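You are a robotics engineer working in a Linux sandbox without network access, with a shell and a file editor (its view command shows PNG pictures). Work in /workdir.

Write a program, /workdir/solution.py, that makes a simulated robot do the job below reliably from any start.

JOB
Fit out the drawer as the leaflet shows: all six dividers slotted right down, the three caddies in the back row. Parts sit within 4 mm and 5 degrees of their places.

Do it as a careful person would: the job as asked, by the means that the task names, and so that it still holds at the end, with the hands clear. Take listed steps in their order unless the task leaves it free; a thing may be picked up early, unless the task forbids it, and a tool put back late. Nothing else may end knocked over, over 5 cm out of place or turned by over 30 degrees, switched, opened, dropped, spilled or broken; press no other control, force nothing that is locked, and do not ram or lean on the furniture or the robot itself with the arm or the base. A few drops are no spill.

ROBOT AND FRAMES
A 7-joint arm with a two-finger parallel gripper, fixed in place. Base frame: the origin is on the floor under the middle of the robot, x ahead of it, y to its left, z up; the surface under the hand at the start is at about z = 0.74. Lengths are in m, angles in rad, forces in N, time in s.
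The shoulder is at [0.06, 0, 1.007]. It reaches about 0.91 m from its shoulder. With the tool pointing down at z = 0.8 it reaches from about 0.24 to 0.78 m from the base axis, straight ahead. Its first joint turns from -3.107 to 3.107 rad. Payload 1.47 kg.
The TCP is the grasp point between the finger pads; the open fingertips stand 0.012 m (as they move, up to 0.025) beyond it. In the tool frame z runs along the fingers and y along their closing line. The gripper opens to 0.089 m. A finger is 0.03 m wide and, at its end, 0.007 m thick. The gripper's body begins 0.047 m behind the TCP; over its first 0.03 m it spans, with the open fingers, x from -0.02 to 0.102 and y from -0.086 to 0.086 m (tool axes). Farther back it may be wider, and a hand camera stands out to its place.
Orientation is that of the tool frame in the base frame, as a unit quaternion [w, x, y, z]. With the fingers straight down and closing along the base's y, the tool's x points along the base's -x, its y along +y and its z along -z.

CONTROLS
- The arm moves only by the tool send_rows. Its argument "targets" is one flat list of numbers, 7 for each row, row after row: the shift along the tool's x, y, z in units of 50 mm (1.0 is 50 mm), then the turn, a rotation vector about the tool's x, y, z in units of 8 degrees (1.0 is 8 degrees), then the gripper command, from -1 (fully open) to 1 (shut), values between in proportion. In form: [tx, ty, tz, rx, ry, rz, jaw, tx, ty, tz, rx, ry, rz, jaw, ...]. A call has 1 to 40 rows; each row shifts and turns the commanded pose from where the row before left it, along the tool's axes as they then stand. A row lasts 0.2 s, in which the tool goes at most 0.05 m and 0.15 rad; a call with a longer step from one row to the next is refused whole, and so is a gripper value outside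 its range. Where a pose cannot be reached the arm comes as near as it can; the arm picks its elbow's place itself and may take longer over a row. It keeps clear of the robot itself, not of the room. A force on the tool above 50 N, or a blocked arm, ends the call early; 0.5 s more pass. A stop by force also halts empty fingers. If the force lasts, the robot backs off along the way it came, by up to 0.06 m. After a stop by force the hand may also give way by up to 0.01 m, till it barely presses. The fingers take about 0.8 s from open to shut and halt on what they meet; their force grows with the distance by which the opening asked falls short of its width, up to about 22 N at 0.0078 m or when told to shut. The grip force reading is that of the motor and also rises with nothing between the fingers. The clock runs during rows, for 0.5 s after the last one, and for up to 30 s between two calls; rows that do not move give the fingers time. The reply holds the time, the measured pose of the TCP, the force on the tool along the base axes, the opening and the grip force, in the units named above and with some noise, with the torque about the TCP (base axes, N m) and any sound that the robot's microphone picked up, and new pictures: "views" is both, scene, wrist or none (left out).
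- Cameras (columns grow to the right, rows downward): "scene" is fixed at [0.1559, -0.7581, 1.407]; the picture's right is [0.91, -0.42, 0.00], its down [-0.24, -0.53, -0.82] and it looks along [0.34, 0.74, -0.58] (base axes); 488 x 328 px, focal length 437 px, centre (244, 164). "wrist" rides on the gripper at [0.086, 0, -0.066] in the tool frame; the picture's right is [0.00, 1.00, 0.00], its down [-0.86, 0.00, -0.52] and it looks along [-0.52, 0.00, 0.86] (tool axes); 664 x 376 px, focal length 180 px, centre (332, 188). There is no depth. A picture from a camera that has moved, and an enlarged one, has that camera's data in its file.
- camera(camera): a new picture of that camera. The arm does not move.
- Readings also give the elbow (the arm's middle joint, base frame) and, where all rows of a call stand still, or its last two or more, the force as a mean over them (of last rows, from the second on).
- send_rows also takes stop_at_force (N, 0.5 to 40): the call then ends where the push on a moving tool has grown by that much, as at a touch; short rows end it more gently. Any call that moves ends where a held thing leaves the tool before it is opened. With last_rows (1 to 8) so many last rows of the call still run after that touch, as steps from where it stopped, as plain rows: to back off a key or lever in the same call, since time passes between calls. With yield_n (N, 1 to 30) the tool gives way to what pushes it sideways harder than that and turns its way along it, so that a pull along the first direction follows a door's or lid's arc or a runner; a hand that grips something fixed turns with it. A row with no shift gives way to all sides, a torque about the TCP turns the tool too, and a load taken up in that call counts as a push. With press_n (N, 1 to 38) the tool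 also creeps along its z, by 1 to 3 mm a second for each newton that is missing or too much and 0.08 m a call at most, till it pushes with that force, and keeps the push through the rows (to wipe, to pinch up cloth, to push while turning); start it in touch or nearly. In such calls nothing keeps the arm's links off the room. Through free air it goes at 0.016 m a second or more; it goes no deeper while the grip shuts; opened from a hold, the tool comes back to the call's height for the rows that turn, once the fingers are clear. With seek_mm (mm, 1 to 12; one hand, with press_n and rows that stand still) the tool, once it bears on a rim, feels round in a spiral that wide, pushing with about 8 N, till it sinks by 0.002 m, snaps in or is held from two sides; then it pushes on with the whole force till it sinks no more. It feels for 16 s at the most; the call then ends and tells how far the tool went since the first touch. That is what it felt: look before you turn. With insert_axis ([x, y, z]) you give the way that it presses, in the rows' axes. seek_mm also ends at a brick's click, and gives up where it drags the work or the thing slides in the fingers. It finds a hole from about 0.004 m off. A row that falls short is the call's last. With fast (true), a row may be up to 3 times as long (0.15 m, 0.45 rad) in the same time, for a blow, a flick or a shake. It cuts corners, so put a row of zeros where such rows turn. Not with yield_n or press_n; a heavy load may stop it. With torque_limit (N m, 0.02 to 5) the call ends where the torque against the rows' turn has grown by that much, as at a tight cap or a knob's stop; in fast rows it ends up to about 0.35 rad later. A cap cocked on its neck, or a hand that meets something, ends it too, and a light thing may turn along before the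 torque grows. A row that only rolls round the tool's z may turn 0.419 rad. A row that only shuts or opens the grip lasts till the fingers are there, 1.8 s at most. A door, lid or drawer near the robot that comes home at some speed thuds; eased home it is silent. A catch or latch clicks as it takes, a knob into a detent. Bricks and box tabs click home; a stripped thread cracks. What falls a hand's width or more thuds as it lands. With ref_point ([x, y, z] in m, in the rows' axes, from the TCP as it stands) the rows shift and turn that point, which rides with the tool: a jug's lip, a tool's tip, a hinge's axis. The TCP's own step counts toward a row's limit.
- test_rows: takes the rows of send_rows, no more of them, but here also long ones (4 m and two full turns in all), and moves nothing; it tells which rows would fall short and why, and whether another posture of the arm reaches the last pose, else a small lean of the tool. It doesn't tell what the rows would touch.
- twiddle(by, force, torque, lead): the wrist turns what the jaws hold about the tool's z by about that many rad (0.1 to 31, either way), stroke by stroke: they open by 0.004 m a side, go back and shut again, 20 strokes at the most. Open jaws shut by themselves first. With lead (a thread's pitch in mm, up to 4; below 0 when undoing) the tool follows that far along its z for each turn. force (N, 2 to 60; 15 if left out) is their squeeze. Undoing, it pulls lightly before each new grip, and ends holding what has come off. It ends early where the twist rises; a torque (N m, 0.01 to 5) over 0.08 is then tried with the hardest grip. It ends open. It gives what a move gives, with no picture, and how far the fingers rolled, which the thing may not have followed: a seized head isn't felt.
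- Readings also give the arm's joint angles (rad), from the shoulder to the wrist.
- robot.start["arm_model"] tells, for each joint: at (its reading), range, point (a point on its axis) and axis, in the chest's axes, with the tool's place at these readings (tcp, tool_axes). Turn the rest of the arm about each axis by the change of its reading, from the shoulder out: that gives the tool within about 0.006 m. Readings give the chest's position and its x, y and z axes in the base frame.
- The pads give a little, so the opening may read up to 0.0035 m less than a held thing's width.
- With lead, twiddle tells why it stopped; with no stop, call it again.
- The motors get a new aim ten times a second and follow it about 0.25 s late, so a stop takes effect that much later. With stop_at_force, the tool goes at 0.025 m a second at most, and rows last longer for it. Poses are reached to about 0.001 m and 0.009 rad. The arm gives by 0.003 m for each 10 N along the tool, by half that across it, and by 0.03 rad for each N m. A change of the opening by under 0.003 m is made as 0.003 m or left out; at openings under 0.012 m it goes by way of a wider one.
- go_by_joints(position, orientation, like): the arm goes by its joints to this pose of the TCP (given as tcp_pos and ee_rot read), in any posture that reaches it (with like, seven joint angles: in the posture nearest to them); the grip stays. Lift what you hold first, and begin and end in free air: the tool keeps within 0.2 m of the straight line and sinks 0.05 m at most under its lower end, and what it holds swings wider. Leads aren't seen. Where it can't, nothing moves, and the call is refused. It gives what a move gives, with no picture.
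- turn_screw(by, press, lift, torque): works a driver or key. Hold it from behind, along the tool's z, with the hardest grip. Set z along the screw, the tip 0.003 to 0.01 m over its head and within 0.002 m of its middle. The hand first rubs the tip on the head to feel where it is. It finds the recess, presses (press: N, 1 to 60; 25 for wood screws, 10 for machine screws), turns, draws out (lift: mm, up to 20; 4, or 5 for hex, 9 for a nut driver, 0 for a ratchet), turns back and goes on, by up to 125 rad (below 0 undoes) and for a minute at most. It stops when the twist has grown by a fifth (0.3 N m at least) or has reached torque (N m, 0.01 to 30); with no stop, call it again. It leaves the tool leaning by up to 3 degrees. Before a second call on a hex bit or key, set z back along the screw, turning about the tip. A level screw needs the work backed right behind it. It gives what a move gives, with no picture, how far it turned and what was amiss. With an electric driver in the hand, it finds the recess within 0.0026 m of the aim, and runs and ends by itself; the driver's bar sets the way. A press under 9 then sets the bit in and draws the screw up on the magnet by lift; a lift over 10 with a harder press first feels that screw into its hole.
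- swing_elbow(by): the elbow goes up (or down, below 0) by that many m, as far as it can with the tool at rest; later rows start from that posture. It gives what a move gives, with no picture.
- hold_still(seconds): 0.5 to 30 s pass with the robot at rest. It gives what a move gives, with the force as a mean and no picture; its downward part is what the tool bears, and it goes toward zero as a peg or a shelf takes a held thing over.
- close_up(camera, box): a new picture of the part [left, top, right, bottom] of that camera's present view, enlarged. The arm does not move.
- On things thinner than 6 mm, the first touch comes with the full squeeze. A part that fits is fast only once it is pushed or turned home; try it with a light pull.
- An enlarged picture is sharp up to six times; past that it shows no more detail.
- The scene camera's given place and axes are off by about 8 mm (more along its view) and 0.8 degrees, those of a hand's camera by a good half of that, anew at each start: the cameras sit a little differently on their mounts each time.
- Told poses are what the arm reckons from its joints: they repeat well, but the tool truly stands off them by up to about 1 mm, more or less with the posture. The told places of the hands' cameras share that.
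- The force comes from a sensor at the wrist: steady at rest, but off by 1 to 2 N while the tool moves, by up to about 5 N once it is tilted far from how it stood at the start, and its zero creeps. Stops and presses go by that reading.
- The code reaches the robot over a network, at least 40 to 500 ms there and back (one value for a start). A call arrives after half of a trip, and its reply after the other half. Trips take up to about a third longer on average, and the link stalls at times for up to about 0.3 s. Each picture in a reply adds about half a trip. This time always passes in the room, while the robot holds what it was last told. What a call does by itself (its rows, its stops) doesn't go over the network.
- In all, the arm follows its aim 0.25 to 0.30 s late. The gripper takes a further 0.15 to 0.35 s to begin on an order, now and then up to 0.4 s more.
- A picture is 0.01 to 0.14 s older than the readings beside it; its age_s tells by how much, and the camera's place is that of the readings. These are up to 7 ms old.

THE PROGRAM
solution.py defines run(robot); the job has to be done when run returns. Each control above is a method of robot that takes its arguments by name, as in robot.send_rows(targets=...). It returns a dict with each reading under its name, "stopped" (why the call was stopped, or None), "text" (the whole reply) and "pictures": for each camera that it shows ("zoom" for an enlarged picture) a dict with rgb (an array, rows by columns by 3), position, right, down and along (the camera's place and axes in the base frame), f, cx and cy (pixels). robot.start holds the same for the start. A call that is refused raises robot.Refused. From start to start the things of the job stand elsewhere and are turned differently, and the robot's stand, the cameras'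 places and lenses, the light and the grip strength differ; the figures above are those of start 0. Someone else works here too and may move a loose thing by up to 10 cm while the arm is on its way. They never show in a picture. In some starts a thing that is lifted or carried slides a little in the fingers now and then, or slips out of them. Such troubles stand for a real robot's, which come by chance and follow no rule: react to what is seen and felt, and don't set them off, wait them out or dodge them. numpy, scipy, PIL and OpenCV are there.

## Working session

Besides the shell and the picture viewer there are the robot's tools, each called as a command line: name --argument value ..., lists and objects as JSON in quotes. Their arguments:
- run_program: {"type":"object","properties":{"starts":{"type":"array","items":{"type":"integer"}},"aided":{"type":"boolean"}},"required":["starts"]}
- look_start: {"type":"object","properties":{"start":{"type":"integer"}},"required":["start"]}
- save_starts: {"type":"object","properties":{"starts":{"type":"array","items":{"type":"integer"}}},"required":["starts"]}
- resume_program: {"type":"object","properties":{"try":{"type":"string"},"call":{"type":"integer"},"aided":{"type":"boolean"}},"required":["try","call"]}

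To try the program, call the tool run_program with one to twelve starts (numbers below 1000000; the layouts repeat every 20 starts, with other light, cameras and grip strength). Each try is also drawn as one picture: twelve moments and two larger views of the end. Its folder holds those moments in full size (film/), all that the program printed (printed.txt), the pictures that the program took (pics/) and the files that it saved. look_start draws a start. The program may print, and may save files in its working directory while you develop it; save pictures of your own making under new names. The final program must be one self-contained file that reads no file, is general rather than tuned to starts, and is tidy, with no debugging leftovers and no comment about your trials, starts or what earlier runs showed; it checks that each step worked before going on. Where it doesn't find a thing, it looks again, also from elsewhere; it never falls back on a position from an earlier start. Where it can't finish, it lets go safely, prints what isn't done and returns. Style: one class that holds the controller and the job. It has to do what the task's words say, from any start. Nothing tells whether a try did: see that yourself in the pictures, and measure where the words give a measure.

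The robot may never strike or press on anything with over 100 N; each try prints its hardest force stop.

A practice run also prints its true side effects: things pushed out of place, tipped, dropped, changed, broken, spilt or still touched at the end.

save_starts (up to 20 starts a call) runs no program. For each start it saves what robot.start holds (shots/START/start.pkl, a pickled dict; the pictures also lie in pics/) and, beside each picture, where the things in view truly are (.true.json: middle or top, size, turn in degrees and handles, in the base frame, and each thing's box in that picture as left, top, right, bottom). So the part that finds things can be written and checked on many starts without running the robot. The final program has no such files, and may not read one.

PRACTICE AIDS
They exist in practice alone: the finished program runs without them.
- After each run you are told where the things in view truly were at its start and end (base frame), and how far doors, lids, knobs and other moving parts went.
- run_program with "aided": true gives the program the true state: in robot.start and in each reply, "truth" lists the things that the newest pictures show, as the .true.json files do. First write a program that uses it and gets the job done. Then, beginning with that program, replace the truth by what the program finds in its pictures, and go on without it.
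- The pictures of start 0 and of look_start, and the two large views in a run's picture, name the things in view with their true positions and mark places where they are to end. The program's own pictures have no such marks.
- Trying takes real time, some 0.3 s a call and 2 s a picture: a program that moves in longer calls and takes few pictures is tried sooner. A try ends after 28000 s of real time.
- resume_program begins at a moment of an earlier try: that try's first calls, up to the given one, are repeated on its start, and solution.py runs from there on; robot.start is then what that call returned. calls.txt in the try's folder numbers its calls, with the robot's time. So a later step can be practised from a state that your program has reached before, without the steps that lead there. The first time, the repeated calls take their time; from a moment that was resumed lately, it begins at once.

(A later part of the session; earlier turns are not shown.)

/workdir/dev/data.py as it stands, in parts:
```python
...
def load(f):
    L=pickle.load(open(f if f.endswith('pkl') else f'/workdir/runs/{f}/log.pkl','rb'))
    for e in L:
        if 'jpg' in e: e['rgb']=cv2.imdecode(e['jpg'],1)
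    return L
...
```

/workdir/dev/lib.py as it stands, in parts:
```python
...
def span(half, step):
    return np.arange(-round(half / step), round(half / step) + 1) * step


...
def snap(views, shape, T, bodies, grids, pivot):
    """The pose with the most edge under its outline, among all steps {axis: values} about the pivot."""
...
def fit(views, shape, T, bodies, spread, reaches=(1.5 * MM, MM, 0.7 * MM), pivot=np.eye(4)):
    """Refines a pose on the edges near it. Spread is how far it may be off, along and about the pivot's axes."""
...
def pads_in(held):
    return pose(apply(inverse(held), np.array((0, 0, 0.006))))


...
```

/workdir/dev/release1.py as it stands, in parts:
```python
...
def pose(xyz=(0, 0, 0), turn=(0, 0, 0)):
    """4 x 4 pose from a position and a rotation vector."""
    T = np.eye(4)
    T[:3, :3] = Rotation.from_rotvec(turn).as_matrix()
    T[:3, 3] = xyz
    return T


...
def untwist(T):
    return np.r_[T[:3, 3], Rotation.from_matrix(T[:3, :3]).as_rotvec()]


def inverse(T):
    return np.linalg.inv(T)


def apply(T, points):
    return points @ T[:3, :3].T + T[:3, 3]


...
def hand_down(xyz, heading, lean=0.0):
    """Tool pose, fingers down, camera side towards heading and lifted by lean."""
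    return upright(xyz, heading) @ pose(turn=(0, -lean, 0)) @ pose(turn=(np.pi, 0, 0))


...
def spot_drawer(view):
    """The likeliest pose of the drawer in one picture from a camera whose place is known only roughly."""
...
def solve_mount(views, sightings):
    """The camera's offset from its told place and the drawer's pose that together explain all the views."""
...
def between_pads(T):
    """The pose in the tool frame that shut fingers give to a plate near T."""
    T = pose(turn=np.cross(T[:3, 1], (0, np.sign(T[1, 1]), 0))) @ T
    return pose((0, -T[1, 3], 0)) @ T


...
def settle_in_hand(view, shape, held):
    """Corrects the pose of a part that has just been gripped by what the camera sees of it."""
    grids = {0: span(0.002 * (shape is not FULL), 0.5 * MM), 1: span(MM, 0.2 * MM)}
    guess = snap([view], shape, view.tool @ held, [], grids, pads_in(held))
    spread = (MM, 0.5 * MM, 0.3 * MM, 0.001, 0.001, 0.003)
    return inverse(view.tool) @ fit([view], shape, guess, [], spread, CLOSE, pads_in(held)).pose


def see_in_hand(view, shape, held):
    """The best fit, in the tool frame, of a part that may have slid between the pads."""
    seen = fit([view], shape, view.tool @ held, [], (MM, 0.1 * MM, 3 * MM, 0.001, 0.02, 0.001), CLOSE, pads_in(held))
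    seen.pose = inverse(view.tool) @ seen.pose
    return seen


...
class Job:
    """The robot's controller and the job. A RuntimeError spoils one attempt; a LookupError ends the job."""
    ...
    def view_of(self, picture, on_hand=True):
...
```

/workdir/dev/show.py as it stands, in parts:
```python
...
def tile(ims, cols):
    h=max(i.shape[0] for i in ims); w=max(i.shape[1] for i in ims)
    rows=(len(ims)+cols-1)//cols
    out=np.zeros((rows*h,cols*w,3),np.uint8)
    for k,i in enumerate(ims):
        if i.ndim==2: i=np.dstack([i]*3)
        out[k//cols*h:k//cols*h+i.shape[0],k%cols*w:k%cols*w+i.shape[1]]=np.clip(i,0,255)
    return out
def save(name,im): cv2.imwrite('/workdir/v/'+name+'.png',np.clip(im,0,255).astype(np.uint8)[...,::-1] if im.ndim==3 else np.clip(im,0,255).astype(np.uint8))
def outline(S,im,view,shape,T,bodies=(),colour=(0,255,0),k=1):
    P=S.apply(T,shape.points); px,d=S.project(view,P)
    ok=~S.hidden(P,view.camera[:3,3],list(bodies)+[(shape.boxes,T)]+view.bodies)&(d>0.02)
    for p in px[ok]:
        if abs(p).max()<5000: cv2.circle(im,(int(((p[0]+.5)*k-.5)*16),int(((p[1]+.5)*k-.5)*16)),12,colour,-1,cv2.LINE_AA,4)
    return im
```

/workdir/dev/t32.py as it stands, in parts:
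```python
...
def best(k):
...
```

```bash
cd /workdir; grep -n "#dbg" dev/job.py dev/lib.py | cut -c1-220; cat dev/build.sh; cat dev/release.py
```

```text
dev/job.py:99:        trace('    test_rows', reply['text'][:90].replace('\n', ' ')) #dbg
dev/job.py:119:            trace('  late', untwist(inverse(goals[-1]) @ self.tool) * 1000) #dbg
dev/job.py:122:            trace('  short', untwist(inverse(goals[-1]) @ self.tool) * 1000, np.array(self.reply['joint angles'])) #dbg
dev/job.py:157:        trace('! unwind', self.reply['time'], np.array(self.reply['joint angles'])) #dbg
dev/job.py:257:                trace('cal', len(views), round(quality, 2), untwist(mount) * 1000, untwist(drawer) * 1000) #dbg
dev/job.py:277:        trace('    drawer', untwist(inverse(self.board) @ seen.pose) * 1000, '%.2f %d' % (seen.support, seen.count), seen.error[:3] * 1000) #dbg
dev/job.py:311:                trace('found', seen.shape.name, untwist(inverse(self.drawer) @ seen.pose) * 1000, '%.2f' % seen.support, part.tint) #dbg
dev/job.py:329:        trace('  joints', np.array(self.reply['joint angles'])) #dbg
dev/job.py:330:        trace('  inspect', untwist(inverse(part.pose) @ seen.pose) * 1000, '%.2f %d' % (seen.support, seen.count), 'at', untwist(inverse(self.drawer) @ seen.pose)[:3] * 1000, 'tilt', round(tilt_of(seen.pos
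dev/job.py:345:            self.note = (part.shape.name, spot) #dbg
dev/job.py:347:            trace('  search', ['%.2f %d %.2f' % (f.support, f.merit, novelty(views, f)) for f in found][:5]) #dbg
dev/job.py:413:                sys._getframe(1).f_code.co_name == 'do_step' and trace('  plan', shape.name, round(_), untwist(grasp)[:3] * 1000, 'lean', round(np.arccos(-grasp[2, 2]) / DEG)) #dbg
dev/job.py:504:                    self.cost = _ + 1000 * (not wanted) #dbg
dev/job.py:513:                trace('  rescue cost', round(self.cost), 'rest tilt', round(tilt_of(rest.pose) / DEG), untwist(inverse(self.drawer) @ rest.pose)[:3] * 1000, 'w', round(hold.width * 1000), 'open', hold.open
dev/job.py:603:                    trace('  shove', *stroke.feel, self.board[:3, :3].T @ shift * 1000, 'tip', apply(inverse(self.drawer) @ stroke.start, np.array((0, 0, FINGERTIP))) * 1000, 'y', self.board[:3, :3].T @ st
dev/job.py:604:                    self.outcome = track[steps] #dbg
dev/job.py:621:            trace('  shove straight', round(x * 1000), round(y * 1000), round(skew / DEG)) #dbg
dev/job.py:622:            self.outcome = motion @ part.pose #dbg
dev/job.py:631:        trace('  shove upend', round(x * 1000), round(y * 1000), round(skew / DEG)) #dbg
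dev/job.py:632:        self.outcome = frame @ pose((0.003, y, SHORT.length / 2), (0, -np.pi / 2, 0)) @ pose(turn=(np.pi / 2, 0, 0)) @ pose((0, 0, -HEIGHT / 2)) #dbg
dev/job.py:666:            trace('    lift', self.reply['opening'], round(held.unloaded - self.reply['force'][2], 1)) #dbg
dev/job.py:694:        trace('    shut', self.reply['opening'], self.reply['force']) #dbg
dev/job.py:697:        self.look() #dbg
dev/job.py:706:            trace('    stroke', self.reply['force'], self.board[:3, :3].T @ (self.tool - stroke.way[-1])[:3, 3] * 1000) #dbg
dev/job.py:735:            trace('  slid drawer', self.board[:3, :3].T @ (self.tool - tool)[:3, 3] * 1000, self.reply['force'], self.reply['opening']) #dbg
dev/job.py:759:        trace('    grip %.1f %.2f' % (slide * 1000, seen.support), self.true_held()) #dbg
dev/job.py:764:    def true_held(self): #dbg
dev/job.py:765:        L = [apply(inverse(self.held_pose()), np.array(t['centre'])) * 1000 for t in self.robot.truth or [] if t['name'].endswith(self.held.part.shape.name)] #dbg
dev/job.py:766:        return min(L, key=np.linalg.norm) if L else '' #dbg
dev/job.py:793:            self.report(goal, 'above') #dbg
dev/job.py:799:                self.report(goal, 'first') #dbg
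dev/job.py:803:                self.report(goal, 'pushed') #dbg
dev/job.py:805:            self.report(goal, 'wiggled') #dbg
dev/job.py:807:                self.report(goal, 'entered') #dbg
dev/job.py:810:                self.report(goal, 'down') #dbg
dev/job.py:812:            self.report(goal, 'failed') #dbg
dev/job.py:813:            trace('! entry failed', shape.name, self.reply['time'], round(offset(0)[2] * 1000)) #dbg
dev/job.py:818:    def report(self, goal, tag): #dbg
dev/job.py:819:        half = self.held.part.shape.length / 2 #dbg
dev/job.py:820:        P = inverse(self.drawer @ goal) @ self.held_pose(); R = (self.drawer @ goal)[:3, :3] #dbg
dev/job.py:821:        ends = apply(P, np.array([(-half, 0, 0), (half, 0, 0)])) - [(-half, 0, 0), (half, 0, 0)] #dbg
dev/job.py:822:        trace('    %-8s' % tag, 'A', ends[0] * 1000, 'B', ends[1] * 1000, 'F', np.array(self.reply['force']) @ R, 'T', np.array(self.reply['wrist_torque']) @ R) #dbg
dev/job.py:824:    def state(self): #dbg
dev/job.py:825:        return dict(note=getattr(self, 'note', None), held=self.held and (self.held.part.shape.name, self.held.pose), parts=[(p.shape.name, None if p.lost else p.pose) for p in self.parts], tool=self.tool)
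dev/job.py:855:            trace('    set down', untwist(inverse(spot) @ self.held_pose())[:3] * 1000, self.reply['opening'], self.reply['force']) #dbg
dev/job.py:867:        limits[2] < 0.01 and trace('  home?', min(gaps, key=np.max) * 1000) #dbg
dev/job.py:901:                    trace('! press', shape.name, self.reply['time']) #dbg
dev/job.py:922:                trace('! trouble', self.reply['time'], shape.name, str(trouble)[:80]) #dbg
#!/bin/bash
cd /workdir/dev; cat lib.py job.py tap.py "$@" > ../solution.py; cd /tmp; python -m pyflakes /workdir/solution.py 2>/dev/null; python -c "import sys; sys.path.insert(0,'/workdir'); import solution"
import re
lines=[l for f in ('lib.py','job.py') for l in open('/workdir/dev/'+f) if '#dbg' not in l]
s=''.join(lines).rstrip()+'\n\n\ndef run(robot):\n    Job(robot).run()\n'
s=re.sub(r'\n\n\n+(    def |    # ---|    @)',r'\n\n\1',s)
s=re.sub(r'\n\n\n\n+','\n\n\n',s)
open('/workdir/solution.py','w').write(s)
```

```bash
cd /workdir; ls runs/050_start32/pics | grep png | tr '\n' ' '; echo; cat dev/show.py; sed -n 1,60p dev/tap.py
```

```text
000_scene.png 000_wrist.png 002_wrist.png 005_wrist.png 008_wrist.png 011_wrist.png 014_wrist.png 016_wrist.png 020_zoom.png 022_zoom.png 025_zoom.png 028_zoom.png 030_zoom.png 033_zoom.png 036_zoom.png 038_zoom.png 044_zoom.png 047_zoom.png 055_zoom.png 057_zoom.png 059_zoom.png 062_zoom.png 064_zoom.png 067_zoom.png 069_zoom.png 075_zoom.png 078_zoom.png 085_zoom.png 087_zoom.png 090_zoom.png 092_zoom.png 094_zoom.png 097_zoom.png 099_zoom.png 105_zoom.png 108_zoom.png 115_zoom.png 117_zoom.png 123_zoom.png 126_zoom.png 128_zoom.png 129_wrist.png 131_zoom.png 132_wrist.png 141_zoom.png 146_zoom.png 148_zoom.png 151_zoom.png 153_zoom.png 155_zoom.png 158_zoom.png 160_zoom.png 162_zoom.png 164_zoom.png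 169_zoom.png 173_zoom.png 179_zoom.png 181_zoom.png 187_zoom.png 190_zoom.png 197_zoom.png 199_zoom.png 204_zoom.png 207_zoom.png 214_zoom.png 216_zoom.png 221_zoom.png 224_zoom.png 227_zoom.png 228_wrist.png 230_zoom.png 231_wrist.png 239_zoom.png 244_zoom.png 246_zoom.png 248_zoom.png 250_zoom.png 256_zoom.png 259_zoom.png 261_zoom.png 262_wrist.png 264_zoom.png 265_wrist.png 274_zoom.png 280_zoom.png 282_zoom.png 284_zoom.png 286_zoom.png 291_zoom.png 294_zoom.png 296_zoom.png 297_wrist.png 300_zoom.png 301_wrist.png 308_zoom.png 314_zoom.png 316_zoom.png 318_zoom.png 320_zoom.png 325_zoom.png 328_zoom.png 331_zoom.png 332_wrist.png 334_zoom.png 335_wrist.png 342_zoom.png 348_zoom.png 350_zoom.png 352_zoom.png 354_zoom.png 359_zoom.png 362_zoom.png 364_zoom.png 365_wrist.png 367_zoom.png 368_wrist.png 376_zoom.png 381_zoom.png 383_zoom.png 385_zoom.png 387_zoom.png 393_zoom.png 396_zoom.png 398_zoom.png 399_wrist.png 401_zoom.png 402_wrist.png 407_zoom.png 413_zoom.png 415_zoom.png 417_zoom.png 419_zoom.png 424_zoom.png 427_zoom.png 429_zoom.png 430_wrist.png 432_zoom.png 433_wrist.png 439_zoom.png 444_zoom.png 446_zoom.png 448_zoom.png 450_zoom.png 455_zoom.png 458_zoom.png 460_zoom.png 461_wrist.png 464_zoom.png 465_wrist.png 469_zoom.png 474_zoom.png 476_zoom.png 
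import sys, pickle
sys.path.insert(0,'/workdir')
import numpy as np, cv2
def tile(ims, cols):
    h=max(i.shape[0] for i in ims); w=max(i.shape[1] for i in ims)
    rows=(len(ims)+cols-1)//cols
    out=np.zeros((rows*h,cols*w,3),np.uint8)
    for k,i in enumerate(ims):
        if i.ndim==2: i=np.dstack([i]*3)
        out[k//cols*h:k//cols*h+i.shape[0],k%cols*w:k%cols*w+i.shape[1]]=np.clip(i,0,255)
    return out
def save(name,im): cv2.imwrite('/workdir/v/'+name+'.png',np.clip(im,0,255).astype(np.uint8)[...,::-1] if im.ndim==3 else np.clip(im,0,255).astype(np.uint8))
def outline(S,im,view,shape,T,bodies=(),colour=(0,255,0),k=1):
    P=S.apply(T,shape.points); px,d=S.project(view,P)
    ok=~S.hidden(P,view.camera[:3,3],list(bodies)+[(shape.boxes,T)]+view.bodies)&(d>0.02)
    for p in px[ok]:
        if abs(p).max()<5000: cv2.circle(im,(int(((p[0]+.5)*k-.5)*16),int(((p[1]+.5)*k-.5)*16)),12,colour,-1,cv2.LINE_AA,4)
    return im


# ---- development wrapper
import inspect, pickle, sys, time, traceback
np.set_printoptions(precision=2, suppress=True, linewidth=200)
TRACE = open('trace.txt', 'w')


def trace(*a):
    print(*a, file=TRACE, flush=True)
    if str(a[0]).startswith(('! end', '! CRASH')): print(*a)


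class Tap:
    def __init__(s, robot):
        s.robot, s.start, s.Refused, s.log, s.job, s.calls = robot, robot.start, robot.Refused, [], None, 0
        s.truth = None

    def __getattr__(s, name):
        def call(**k):
            r = getattr(s.robot, name)(**k)
            s.calls += 1
            if r.get('pictures'): s.truth = r.get('truth')
            j = s.job
            tag = '/'.join([f.function for f in inspect.stack(0)[1:8] if f.function not in ('call', 'run', '<module>', 'look', '<listcomp>', '<genexpr>')][::-1])
            if r.get('stopped') or 'heard' in r['text']:
                trace('   stop', s.calls, r.get('time'), tag, r.get('stopped', '') and r['stopped'][:60], [l for l in r['text'].split('\n') if 'heard' in l])
            for cam, p in (r.get('pictures') or {}).items():
                extra = getattr(j, 'state', lambda: {})()
                e = dict(p, tag=tag, cam=cam, call=s.calls, time=r.get('time'), opening=j.reply['opening'], mount=j.mount, drawer=getattr(j, 'drawer', None), truth=r.get('truth'), **extra)
                e['jpg'] = cv2.imencode('.png', e.pop('rgb'))[1]
                s.log.append(e)
            return r
        return call


def MAIN(job):
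    job.run()


def run(robot):
    tap = Tap(robot)
    tap.job = Job(tap)
    t0 = time.process_time()
    try:
        MAIN(tap.job)
    except Exception:
        trace('! CRASH', traceback.format_exc()[-900:])
    finally:
        pickle.dump(tap.log, open('log.pkl', 'wb'))
        trace('! end: calls', tap.calls, 'pics', len(tap.log), 'time', tap.job.reply.get('time'), 'cpu', int(time.process_time() - t0))
```

```bash
cd /workdir/dev; cat > g1.py <<'EOF'
import sys, json, glob, importlib.util
import numpy as np, cv2
from show import *
spec=importlib.util.spec_from_file_location('S','/workdir/dev/release1.py'); S=importlib.util.module_from_spec(spec); spec.loader.exec_module(S)
np.set_printoptions(precision=2,suppress=True,linewidth=200)
def pic(run,n):
    f=glob.glob(f'/workdir/runs/{run}/pics/{n:03d}_*.png')[0]; d=json.load(open(f[:-3]+'json')); d['rgb']=cv2.imread(f)[...,::-1].copy(); return d
def view(run,n,mount=np.eye(4),opening=0.006):
    j=S.Record(mount=mount,reply={'opening':opening}); return S.Job.view_of(j,pic(run,n))
def calib(run):
    ns=sorted(int(f.split('/')[-1][:3]) for f in glob.glob(f'/workdir/runs/{run}/pics/*_wrist.png'))[1:7]
    vs=[view(run,n,opening=0.089) for n in ns]; ss=[S.spot_drawer(v) for v in vs]
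    k=[i for i,s in enumerate(ss) if s.support>0.65]
    return S.solve_mount([vs[i] for i in k],[ss[i] for i in k])
if __name__=='__main__':
    run='050_start32'
    mount,drawer,q=calib(run); print(S.untwist(mount)*1000,q)
    ims=[]
    for a,b in ((44,47),(75,78),(105,108),(123,126)):
        va,vb=view(run,a,mount),view(run,b,mount)
        lean=np.arccos(-va.tool[2,2])
        grasp=S.hand_down((0,0,S.HEIGHT-0.0115),0,round(lean/S.DEG/5)*5*S.DEG)
        held=S.settle_in_hand(va,S.LONG,S.between_pads(S.inverse(grasp)))
        s0=S.see_in_hand(va,S.LONG,held); s1=S.see_in_hand(vb,S.LONG,s0.pose)
        top=np.array([(x,0,S.HEIGHT) for x in (0,0.1*np.sign(s1.pose[0,0]))])
        print(a,b,round(lean/S.DEG),'support',round(s0.support,2),round(s1.support,2),s0.count,s1.count,'slide',np.linalg.norm(S.apply(s1.pose,top)-S.apply(s0.pose,top),axis=1)*1000, S.untwist(S.inverse(grasp)@S.inverse(held))*1000)
        for v,s in ((va,s0),(vb,s1)):
            im=cv2.resize(pic(run,a if v is va else b)['rgb'],None,fx=2,fy=2,interpolation=cv2.INTER_CUBIC)
            outline(S,im,v,S.LONG,v.tool@s.pose,k=2); ims.append(im[:,500:830])
    save('a',tile(ims[:6],6))
EOF
python g1.py
```

```text
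[ 3.22 -2.19  3.01 -1.46 -4.03  3.94] 0.8950276243093923
44 47 0 support 0.92 0.6 54 37 slide [1.31 1.73] [ 0.55  0.7   0.27  0.01 -0.25  0.14]
75 78 7 support 0.72 0.78 46 51 slide [0.4  0.53] [ 0.55  0.36  0.05 -0.39  0.   -1.45]
105 108 0 support 0.83 0.63 49 39 slide [1.23 1.62] [ 0.58  0.78  0.23 -0.16 -0.22  0.04]
123 126 0 support 0.86 0.81 51 48 slide [0.32 0.47] [ 0.36  0.67  0.27  0.01 -0.26  0.45]
```

View /workdir/v/a.png

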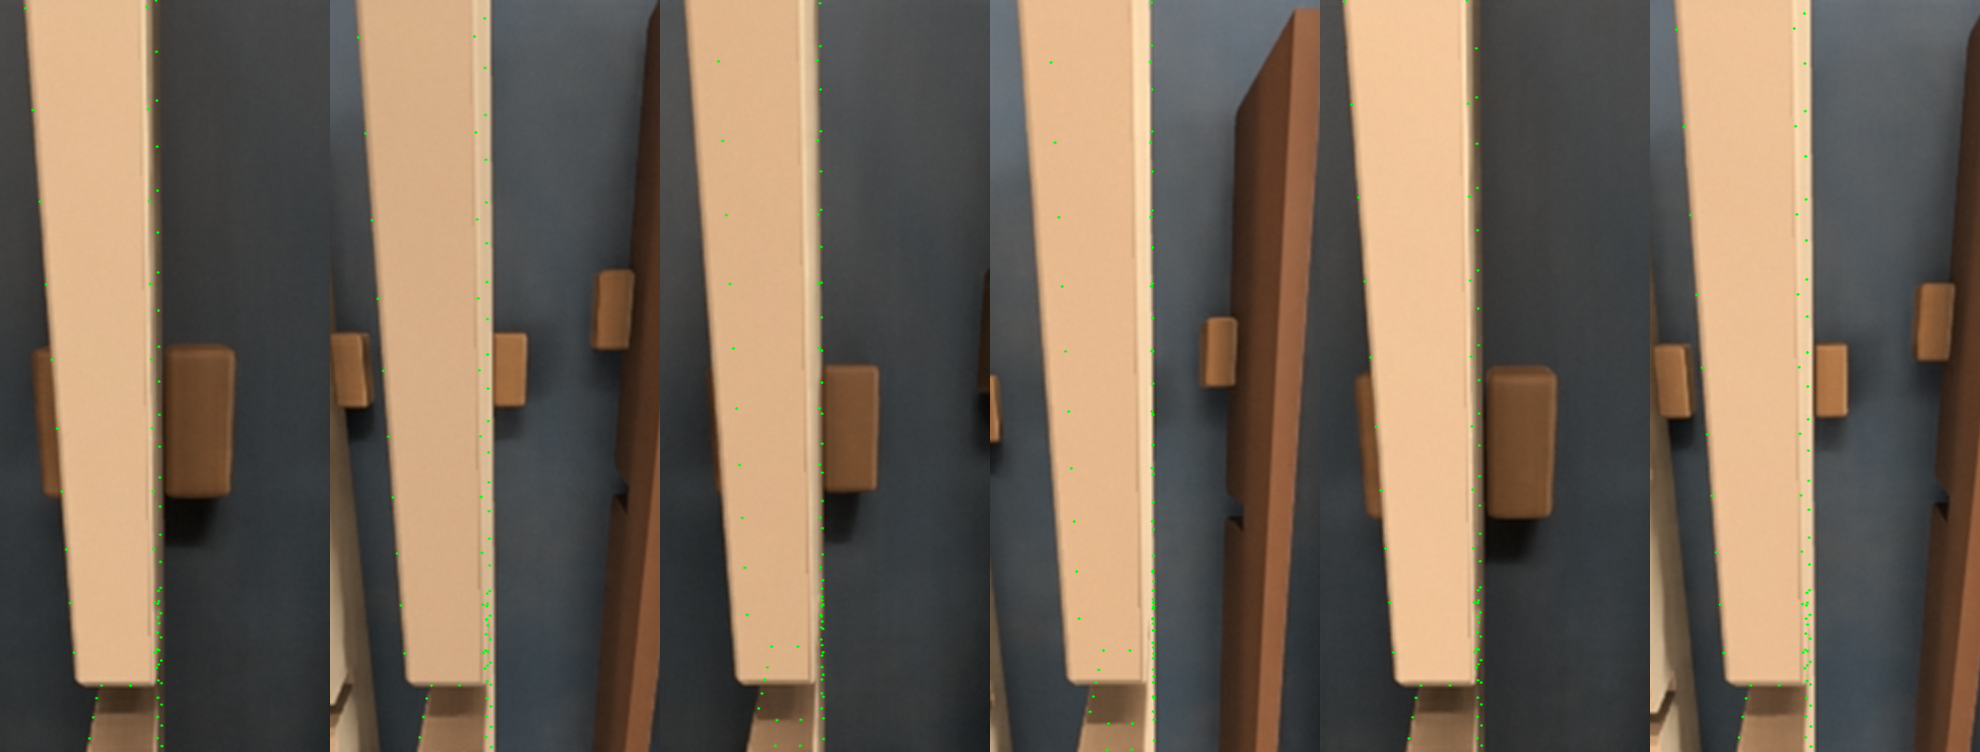

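```bash
cd /workdir; for r in $(ls runs | cut -c1-3 | sort -u); do n=$(ls runs/${r}_*/log.pkl 2>/dev/null | wc -l); [ $n -gt 0 ] && echo -n "$r:$n "; done; echo; du -sh runs; df -h /workdir | tail -1; cat dev/grip.py | head -60; grep -h "    grip " runs/0{3,4}*/trace.txt | awk '{s=$3; k=int(s*20)/20; c[k]++} END{for(k in c) print k, c[k]}' | sort -n
```

```text
009:1 011:1 012:8 013:12 015:1 016:12 017:2 018:4 019:12 020:1 021:1 022:4 023:12 026:4 027:1 028:1 029:6 030:8 031:1 032:1 033:1 034:1 035:1 036:1 037:1 038:1 039:8 040:1 041:1 042:1 043:1 044:1 045:1 046:6 047:4 048:2 049:1 
8.4G	runs
/dev/vda        252G   11G   71G  13% /
from data import *
BY={s.name:s for s in S.SHAPES}
run=sys.argv[1]; L=pickle.load(open(f'/workdir/runs/{run}/log.pkl','rb'))
if len(sys.argv)==2:
    for e in L: print(e['call'],e['time'],e['tag'][13:],e['held'] and e['held'][0][:5], end=' | ') if 'pick_up' in e['tag'] else 0
    sys.exit()
ims=[]
for c in map(int,sys.argv[2:]):
    e=[e for e in L if e['call']>=c and e['held']][0]; e['rgb']=cv2.imdecode(e['jpg'],1); v=view(e); sh=BY[e['held'][0]]
    nxt=[g for g in L if g['call']>=e['call'] and 'check_grip' in g['tag']][0]
    im=cv2.resize(e['rgb'],None,fx=1.5,fy=1.5,interpolation=cv2.INTER_CUBIC)
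    outline(S,im,v,sh,v.tool@nxt['held'][1],k=1.5)
    cv2.putText(im,'c%d %s'%(e['call'],e['tag'][-28:]),(4,14),0,0.5,(255,255,0),1); ims.append(im)
save('a',tile(ims,2))
0.4 1
0.55 3
0.6 2
0.65 3
0.7 2
0.75 14
0.8 18
0.85 34
0.9 94
0.95 228
1 322
```

```bash
cd /workdir/dev; cat data.py; cat > g2.py <<'EOF'
"""collect grips: (first picture, later check pictures) from logs and from the release run"""
import glob, pickle, numpy as np
out=[]
for f in sorted(glob.glob('/workdir/runs/0*/log.pkl')):
    run=f.split('/')[-2]
    if int(run[:3])<16: continue
    try: L=pickle.load(open(f,'rb'))
    except Exception as e: print(run,'bad',e); continue
    cur=None
    for e in L:
        t=e['tag']
        if e['cam']=='zoom' and t.endswith('pick_up') and e.get('held'):
            cur=dict(run=run,first=e,checks=[]); out.append(cur)
        elif 'check_grip' in t and cur is not None and e.get('held') and e['held'][0]==cur['first']['held'][0]:
            cur['checks'].append(e)
print(len(out),sum(len(g['checks']) for g in out),sum(g['first']['truth'] is not None for g in out))
from collections import Counter
print(Counter((g['run'][:3],g['first']['truth'] is not None) for g in out))
pickle.dump(out,open('/tmp/grips.pkl','wb'))
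print([ (k,type(v)) for k,v in out[-1]['first'].items()])
t=[g for g in out if g['first']['truth']][-1]['first']['truth']; print(t[:3])
EOF
python g2.py
```

```text
import sys; sys.path.insert(0,'/workdir/dev')
import pickle, json, glob, time, numpy as np, cv2
import lib as S
from show import *
np.set_printoptions(precision=2,suppress=True,linewidth=170)
CAMERA_IN_TOOL = S.pose((0.0863, 0, -0.066)) @ S.pose(turn=(0, -0.5439, 0)) @ S.pose(turn=(0, 0, np.pi / 2))
def view(e,mount=None,hand=True,opening=None):
    told=np.eye(4); told[:3,:3]=S.Rotation.from_matrix(np.array([e[k] for k in ('right','down','along')]).T).as_matrix(); told[:3,3]=e['position']
    if mount is None: mount=e.get('mount',np.eye(4))
    tool=told@S.inverse(CAMERA_IN_TOOL)
    return S.Record(rgb=e['rgb'],image=cv2.GaussianBlur(e['rgb'].astype('f4'),(0,0),0.7),told=told,tool=tool,camera=told@mount,focal=e['f'],centre=np.array([e['cx'],e['cy']])-.5,
        bodies=[(S.hand_boxes(e.get('opening',opening)),tool)] if hand else [])
def true_drawer(truth):
    T={t['name']:t for t in truth}
    if 'grooved drawer' in T:
        f=T['grooved drawer']; return S.upright((*f['centre'][:2],0.749),f['yaw']*S.DEG+np.pi/2)@S.pose((0.0175,0,0))
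    f=T['full-width divider']; return S.upright((*f['centre'][:2],0.749),f['yaw']*S.DEG)@S.pose((0.012,-0.187,0))
def load(f):
    L=pickle.load(open(f if f.endswith('pkl') else f'/workdir/runs/{f}/log.pkl','rb'))
    for e in L:
        if 'jpg' in e: e['rgb']=cv2.imdecode(e['jpg'],1)
    return L
SH={'long divider':S.LONG,'full-width divider':S.FULL,'middle divider':S.MIDDLE,'short divider':S.SHORT,'oak caddy':S.CADDY}
def true_parts(truth):
    return [(SH[t['name']],S.upright((*t['centre'][:2],0.749),t['yaw']*S.DEG+(t['name']=='oak caddy')*np.pi/2)) for t in truth if t['name'] in SH]
597 2114 455
Counter({('023', False): 138, ('030', True): 78, ('019', True): 67, ('039', True): 56, ('029', True): 49, ('026', True): 45, ('046', True): 38, ('018', True): 36, ('047', True): 35, ('048', True): 28, ('022', True): 15, ('032', True): 3, ('033', True): 1, ('034', True): 1, ('036', True): 1, ('037', True): 1, ('041', False): 1, ('042', False): 1, ('043', False): 1, ('044', False): 1, ('049', True): 1})
[('position', <class 'numpy.ndarray'>), ('right', <class 'numpy.ndarray'>), ('down', <class 'numpy.ndarray'>), ('along', <class 'numpy.ndarray'>), ('f', <class 'float'>), ('cx', <class 'float'>), ('cy', <class 'float'>), ('age_s', <class 'float'>), ('tag', <class 'str'>), ('cam', <class 'str'>), ('call', <class 'int'>), ('time', <class 'NoneType'>), ('opening', <class 'float'>), ('mount', <class 'numpy.ndarray'>), ('drawer', <class 'numpy.ndarray'>), ('truth', <class 'list'>), ('note', <class 'tuple'>), ('held', <class 'tuple'>), ('parts', <class 'list'>), ('tool', <class 'numpy.ndarray'>), ('jpg', <class 'numpy.ndarray'>)]
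[{'name': 'long divider', 'centre': [0.557, 0.308, 0.783], 'size': [0.243, 0.006, 0.056], 'yaw': 45.0, 'tilt': 0, 'foot_top_z': [0.755, 0.811]}, {'name': 'long divider', 'centre': [0.491, 0.375, 0.783], 'size': [0.243, 0.006, 0.056], 'yaw': -135.0, 'tilt': 0, 'foot_top_z': [0.755, 0.811]}, {'name': 'full-width divider', 'centre': [0.565, 0.382, 0.783], 'size': [0.283, 0.006, 0.056], 'yaw': -45.0, 'tilt': 0, 'foot_top_z': [0.755, 0.811]}]
```

```bash
cd /workdir/dev; cat > g3.py <<'EOF'
"""adds the release run's grips"""
from g1 import *
import pickle
G=pickle.load(open('/tmp/grips.pkl','rb')); G=[g for g in G if not g['run'].startswith('050')]
for run in sorted(x.split('/')[-1] for x in glob.glob('/workdir/runs/050_*')):
    mount=calib(run)[0]; cur=None; calls=[l.split() for l in open(f'/workdir/runs/{run}/calls.txt')]
    ns=sorted(int(f.split('/')[-1][:3]) for f in glob.glob(f'/workdir/runs/{run}/pics/*_zoom.png')); last=None
    for n in ns:
        p=pic(run,n); big=abs(p['cx']-332)<1 and abs(p['cy']-376)<1; small=abs(p['cx']-332)<1.5 and abs(p['cy']-263.7)<1.5
        if not(big or small): cur=None; continue
        e=dict(p,call=n,mount=mount,opening=0.006,truth=None,held=None); e['jpg']=cv2.imencode('.png',e.pop('rgb'))[1]
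        if cur is None:
            v=view(run,n,mount); best=None
            for sh in ([S.LONG,S.FULL,S.MIDDLE] if big else [S.SHORT,S.CADDY]):
                for lean in (0,10,20,30,40,45):
                    if abs(np.arccos(-v.tool[2,2])/S.DEG-lean)>9: continue
                    for side in (np.eye(4),S.HALF_TURN)[:1+sh.cut_end]:
                        for along in ((0,0.021,0.03,-0.021,-0.03) if sh is S.MIDDLE else (0,)):
                            h=S.between_pads(S.inverse(side@S.hand_down((along,0,sh.height-sh.grip_depth),0,lean*S.DEG)))
                            s=S.see_in_hand(v,sh,S.settle_in_hand(v,sh,h))
                            if best is None or s.merit>best[0]: best=s.merit,sh.name,h
            if best is None: continue
            e['held']=best[1:]; cur=dict(run=run,first=e,checks=[]); G.append(cur)
        else: cur['checks'].append(e)
    print(run,[(g['first']['held'][0][:2],len(g['checks'])) for g in G if g['run']==run])
pickle.dump(G,open('/tmp/grips.pkl','wb'))
EOF
python g3.py
```

```text
050_start32 [('lo', 1), ('fu', 1), ('lo', 1), ('lo', 4), ('lo', 1), ('fu', 1), ('lo', 1), ('lo', 4), ('mi', 4), ('mi', 4), ('sh', 4), ('sh', 4), ('ca', 4), ('ca', 4), ('ca', 4)]
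050_start33 [('lo', 4), ('lo', 4), ('fu', 4), ('mi', 4), ('sh', 4), ('sh', 2), ('sh', 4), ('ca', 4), ('ca', 4), ('ca', 4)]
050_start34 [('lo', 4), ('lo', 4), ('fu', 4), ('mi', 4), ('sh', 4), ('sh', 4), ('ca', 4), ('ca', 4), ('ca', 4), ('ca', 4)]
050_start35 [('fu', 4), ('lo', 4), ('fu', 4), ('mi', 4), ('sh', 4), ('sh', 4), ('ca', 4), ('ca', 7), ('ca', 4)]
050_start36 [('lo', 4), ('lo', 4), ('lo', 2), ('fu', 4), ('mi', 4), ('sh', 4), ('sh', 4), ('ca', 4), ('ca', 4), ('ca', 4)]
050_start37 [('lo', 4), ('lo', 4), ('fu', 4), ('mi', 4), ('sh', 4), ('sh', 4), ('ca', 4), ('ca', 4), ('ca', 4)]
050_start38 [('lo', 4), ('lo', 4), ('fu', 4), ('mi', 4), ('sh', 4), ('sh', 4), ('ca', 4), ('ca', 4), ('ca', 4)]
050_start39 [('lo', 4), ('lo', 4), ('fu', 4), ('mi', 4), ('sh', 4), ('sh', 4), ('ca', 4), ('ca', 4), ('ca', 4)]
050_start40 [('lo', 2), ('lo', 4), ('lo', 3), ('lo', 4), ('fu', 1), ('fu', 4), ('mi', 4), ('sh', 4), ('sh', 4), ('sh', 4), ('ca', 4), ('ca', 4), ('ca', 3), ('ca', 4)]
050_start41 [('lo', 2), ('lo', 4), ('lo', 4), ('mi', 4), ('mi', 4), ('sh', 4), ('sh', 4), ('ca', 4), ('ca', 2), ('ca', 4), ('ca', 4), ('ca', 4)]
050_start42 [('lo', 4), ('fu', 0), ('lo', 4), ('mi', 4), ('mi', 4), ('sh', 4), ('sh', 4), ('ca', 4), ('ca', 4), ('ca', 4)]
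050_start43 [('lo', 4), ('lo', 4), ('mi', 4), ('mi', 4), ('sh', 4), ('sh', 4), ('ca', 4), ('ca', 4), ('ca', 4)]
```

```bash
cd /workdir/dev; python - <<'EOF'
s=open('g3.py').read()
s=s.replace("for sh in ([S.LONG,S.FULL,S.MIDDLE] if big else [S.SHORT,S.CADDY]):","step=sum(len(g['checks'])>=4 for g in G if g['run']==run)\n            for sh in ([[S.LONG,S.LONG,S.FULL,S.MIDDLE][min(step,3)]] if big else [S.SHORT,S.CADDY]):")
open('g3.py','w').write(s)
EOF
python g3.py >/dev/null
cat > g4.py <<'EOF'
from g1 import *
import pickle
from multiprocessing import Pool
MM=1e-3
G=pickle.load(open('/tmp/grips.pkl','rb'))
BY={s.name:s for s in S.SHAPES}
def V(e):
    e=dict(e,rgb=cv2.imdecode(e['jpg'],1)); return S.Job.view_of(S.Record(mount=e['mount'],reply={'opening':e['opening']}),e)
def masks(shape,T,on):
    return [(np.array([[(-0.15,0.15),(-0.005,0.005),(-0.002,0.026)]]),T)]*(on and shape is not S.CADDY)
def settle(view,shape,held,on):
    T=view.tool@held
    grids={0:S.span(0.002*(shape is not S.FULL),0.5*MM),1:S.span(MM,0.2*MM)}
    guess=S.snap([view],shape,T,masks(shape,T,on),grids,S.pads_in(held))
    return S.inverse(view.tool)@S.fit([view],shape,guess,masks(shape,T,on),(MM,0.5*MM,0.3*MM,0.001,0.001,0.003),S.CLOSE,S.pads_in(held)).pose
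def see(view,shape,held,on):
    T=view.tool@held
    s=S.fit([view],shape,T,masks(shape,T,on),(MM,0.1*MM,3*MM,0.001,0.02,0.001),S.CLOSE,S.pads_in(held)); s.pose=S.inverse(view.tool)@s.pose; return s
def truth(e,v,shape,held):
    if not e['truth']: return None
    L=[t for t in e['truth'] if t['name'].endswith(shape.name)]
    if not L: return None
    mid=S.apply(v.tool@held,np.array((0,0,shape.height/2)))
    t=min(L,key=lambda t:np.linalg.norm(t['centre']-mid)); return S.apply(S.inverse(v.tool@held),np.array(t['centre'])),t['foot_top_z'][1]-t['foot_top_z'][0]
def one(k):
    g=G[k]; shape=BY[g['first']['held'][0]]; v0=V(g['first']); vs=[V(e) for e in g['checks']]; out=[]
    h0=S.between_pads(g['first']['held'][1]); t0=truth(g['first'],v0,shape,h0)
    res={}
    for name,(a,b) in dict(A=(0,0),B=(1,1),C=(0,1)).items():
        h=settle(v0,shape,h0,a); s0=see(v0,shape,h,b); r=[]
        for v in vs:
            s=see(v,shape,s0.pose,b)
            top=np.array([(x,0,shape.height) for x in (0,min(shape.length/2,0.1)*np.sign(s.pose[0,0]))])
            r.append((np.linalg.norm(S.apply(s.pose,top)-S.apply(s0.pose,top),axis=1).max()*1000,s.support,s.count,s0.support))
        res[name]=r; res['h'+name]=h
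    for i,(e,v) in enumerate(zip(g['checks'],vs)):
        t=truth(e,v,shape,h0)
        out.append(dict(k=k,i=i,run=g['run'],call=e['call'],shape=shape.name,true=None if t is None or t0 is None else np.linalg.norm(t[0]-t0[0])*1000,**{n:res[n][i] for n in 'ABC'},dh=S.untwist(S.inverse(res['hA'])@res['hB'])*1000))
    return out
if __name__=='__main__':
    with Pool(2) as p: R=sum(p.map(one,range(len(G))),[])
    pickle.dump(R,open('/tmp/gres.pkl','wb'))
EOF
time OMP_NUM_THREADS=1 python g4.py
cat > g5.py <<'EOF'
import pickle, numpy as np
np.set_printoptions(precision=2,suppress=True,linewidth=200)
R=pickle.load(open('/tmp/gres.pkl','rb'))
al=lambda r:r[0]>3.2 or r[1]<0.65
for n in 'ABC':
    print(n,'still',sum(al(r[n]) for r in R if r['true'] is not None and r['true']<1.8),'/',sum(1 for r in R if r['true'] is not None and r['true']<1.8),
      'mid',sum(al(r[n]) for r in R if r['true'] is not None and 1.8<=r['true']<3.5),'/',sum(1 for r in R if r['true'] is not None and 1.8<=r['true']<3.5),
      'slid',sum(al(r[n]) for r in R if r['true'] is not None and r['true']>=3.5),'/',sum(1 for r in R if r['true'] is not None and r['true']>=3.5),
      'unknown',sum(al(r[n]) for r in R if r['true'] is None),'/',sum(1 for r in R if r['true'] is None))
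for r in R:
    if any(al(r[n]) for n in 'ABC') and not all(al(r[n]) for n in 'ABC') or (r['true'] or 0)>=3.5 and not all(al(r[n]) for n in 'ABC') or r['true'] is not None and r['true']<1.8 and al(r['B']):
        print(r['k'],r['i'],r['run'],r['call'],r['shape'][:5],r['true'] and round(r['true'],1),*[np.array(r[n]) for n in 'ABC'])
EOF
python g5.py | cut -c1-170 | head -70
```

```text
A still 2 / 1353 mid 2 / 73 slid 19 / 32 unknown 34 / 1126
B still 3 / 1353 mid 2 / 73 slid 20 / 32 unknown 38 / 1126
C still 2 / 1353 mid 2 / 73 slid 20 / 32 unknown 36 / 1126
12 1 018_start6 130 middl 4.8 [ 1.33  0.82 14.    1.  ] [ 1.33  0.82 14.    1.  ] [ 1.33  0.82 14.    1.  ]
12 2 018_start6 133 middl 5.3 [ 1.36  0.82 14.    1.  ] [ 1.36  0.82 14.    1.  ] [ 1.36  0.82 14.    1.  ]
12 3 018_start6 137 middl 5.0 [ 1.43  0.82 14.    1.  ] [ 1.43  0.82 14.    1.  ] [ 1.43  0.82 14.    1.  ]
180 3 023_start25 168 short None [ 3.22  0.96 54.    0.96] [ 2.98  1.   30.    0.97] [ 2.95  1.   30.    0.97]
182 0 023_start25 214 short None [ 0.66  0.67 37.    0.98] [ 0.41  0.62 21.    0.97] [ 0.42  0.62 21.    0.97]
182 3 023_start25 225 short None [ 0.42  0.69 38.    0.98] [ 0.41  0.65 22.    0.97] [ 0.4   0.65 22.    0.97]
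182 4 023_start25 229 short None [ 0.33  0.69 38.    0.98] [ 0.38  0.65 22.    0.97] [ 0.37  0.65 22.    0.97]
182 6 023_start25 234 short None [ 0.37  0.69 38.    0.98] [ 0.41  0.65 22.    0.97] [ 0.4   0.65 22.    0.97]
182 11 023_start25 255 short None [ 0.28  0.69 38.    0.98] [ 0.29  0.65 22.    0.97] [ 0.29  0.65 22.    0.97]
182 12 023_start25 259 short None [ 0.73  0.69 38.    0.98] [ 0.34  0.65 22.    0.97] [ 0.33  0.65 22.    0.97]
266 1 026_start24 129 middl 4.0 [ 0.64  0.79 11.    1.  ] [ 0.64  0.79 11.    1.  ] [ 0.64  0.79 11.    1.  ]
266 3 026_start24 138 middl 4.1 [ 0.71  0.86 12.    1.  ] [ 0.71  0.86 12.    1.  ] [ 0.71  0.86 12.    1.  ]
275 3 026_start24 388 caddy 1.7 [ 1.12  0.63 91.    0.89] [ 1.12  0.63 91.    0.89] [ 1.12  0.63 91.    0.89]
278 3 026_start24 512 caddy 3.5 [  2.59   0.76 110.     0.87] [  2.59   0.76 110.     0.87] [  2.59   0.76 110.     0.87]
284 3 026_start29 78 long  0.9 [ 0.78  0.98 56.    1.  ] [ 3.59  0.92 33.    1.  ] [ 0.98  0.97 34.    1.  ]
328 1 029_start24 152 middl 4.0 [ 0.91  0.83 10.    1.  ] [ 0.91  0.83 10.    1.  ] [ 0.91  0.83 10.    1.  ]
328 3 029_start24 163 middl 4.1 [ 0.75  0.83 10.    1.  ] [ 0.75  0.83 10.    1.  ] [ 0.75  0.83 10.    1.  ]
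373 1 030_start21 203 short 5.0 [ 2.29  0.92 45.    0.92] [ 1.91  0.91 31.    0.97] [ 2.01  0.91 31.    0.97]
384 3 030_start22 232 short 5.7 [ 0.89  0.81 34.    0.98] [ 0.76  0.81 25.    1.  ] [ 0.73  0.81 25.    1.  ]
442 0 039_start0 272 short 3.6 [ 3.19  1.   41.    0.98] [ 3.23  1.   30.    0.97] [ 3.23  1.   30.    0.97]
456 1 039_start1 232 full- 1.3 [ 4.52  1.   22.    1.  ] [ 4.52  1.   22.    1.  ] [ 4.52  1.   22.    1.  ]
497 2 046_start10 79 long  3.7 [ 0.91  1.   37.    1.  ] [ 0.91  1.   37.    1.  ] [ 0.91  1.   37.    1.  ]
580 1 048_start1 444 caddy 5.0 [ 1.93  0.67 83.    0.99] [ 1.93  0.67 83.    0.99] [ 1.93  0.67 83.    0.99]
597 0 050_start32 47 long  None [ 1.73  0.6  37.    0.92] [ 1.6   0.92 36.    0.92] [ 1.6   0.92 36.    0.92]
598 0 050_start32 78 long  None [ 0.66  0.6  37.    0.77] [ 0.53  0.9  35.    0.85] [ 0.58  0.9  35.    0.87]
599 0 050_start32 108 long  None [ 1.62  0.63 39.    0.83] [ 1.63  0.95 37.    0.92] [ 1.59  0.95 37.    0.92]
600 3 050_start32 141 long  None [ 0.42  0.77 46.    0.86] [ 0.71  0.62 23.    0.92] [ 0.7   0.62 23.    0.92]
601 0 050_start32 173 long  None [ 1.42  0.61 38.    0.89] [ 1.35  0.95 37.    0.97] [ 1.37  0.92 36.    0.97]
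602 0 050_start32 190 long  None [ 0.36  0.56 35.    0.71] [ 0.17  0.92 36.    0.87] [ 0.22  0.92 36.    0.87]
643 0 050_start36 127 full- None [ 1.61  0.69 25.    1.  ] [ 1.34  0.54 13.    1.  ] [ 1.34  0.54 13.    1.  ]
678 1 050_start40 50 long  None [ 4.9   0.76 50.    0.95] [ 1.22  0.74 31.    1.  ] [ 1.09  0.71 30.    1.  ]
709 1 050_start42 256 short None [ 3.17  0.91 52.    0.95] [ 3.49  1.   30.    1.  ] [ 3.22  1.   30.    1.  ]
709 2 050_start42 259 short None [ 2.97  0.95 54.    0.95] [ 3.89  1.   30.    1.  ] [ 3.03  1.   30.    1.  ]
709 3 050_start42 268 short None [ 0.84  0.88 50.    0.95] [ 3.21  0.97 29.    1.  ] [ 3.06  0.97 29.    1.  ]
real	0m54.511s
user	1m37.421s
sys	0m4.104s
```

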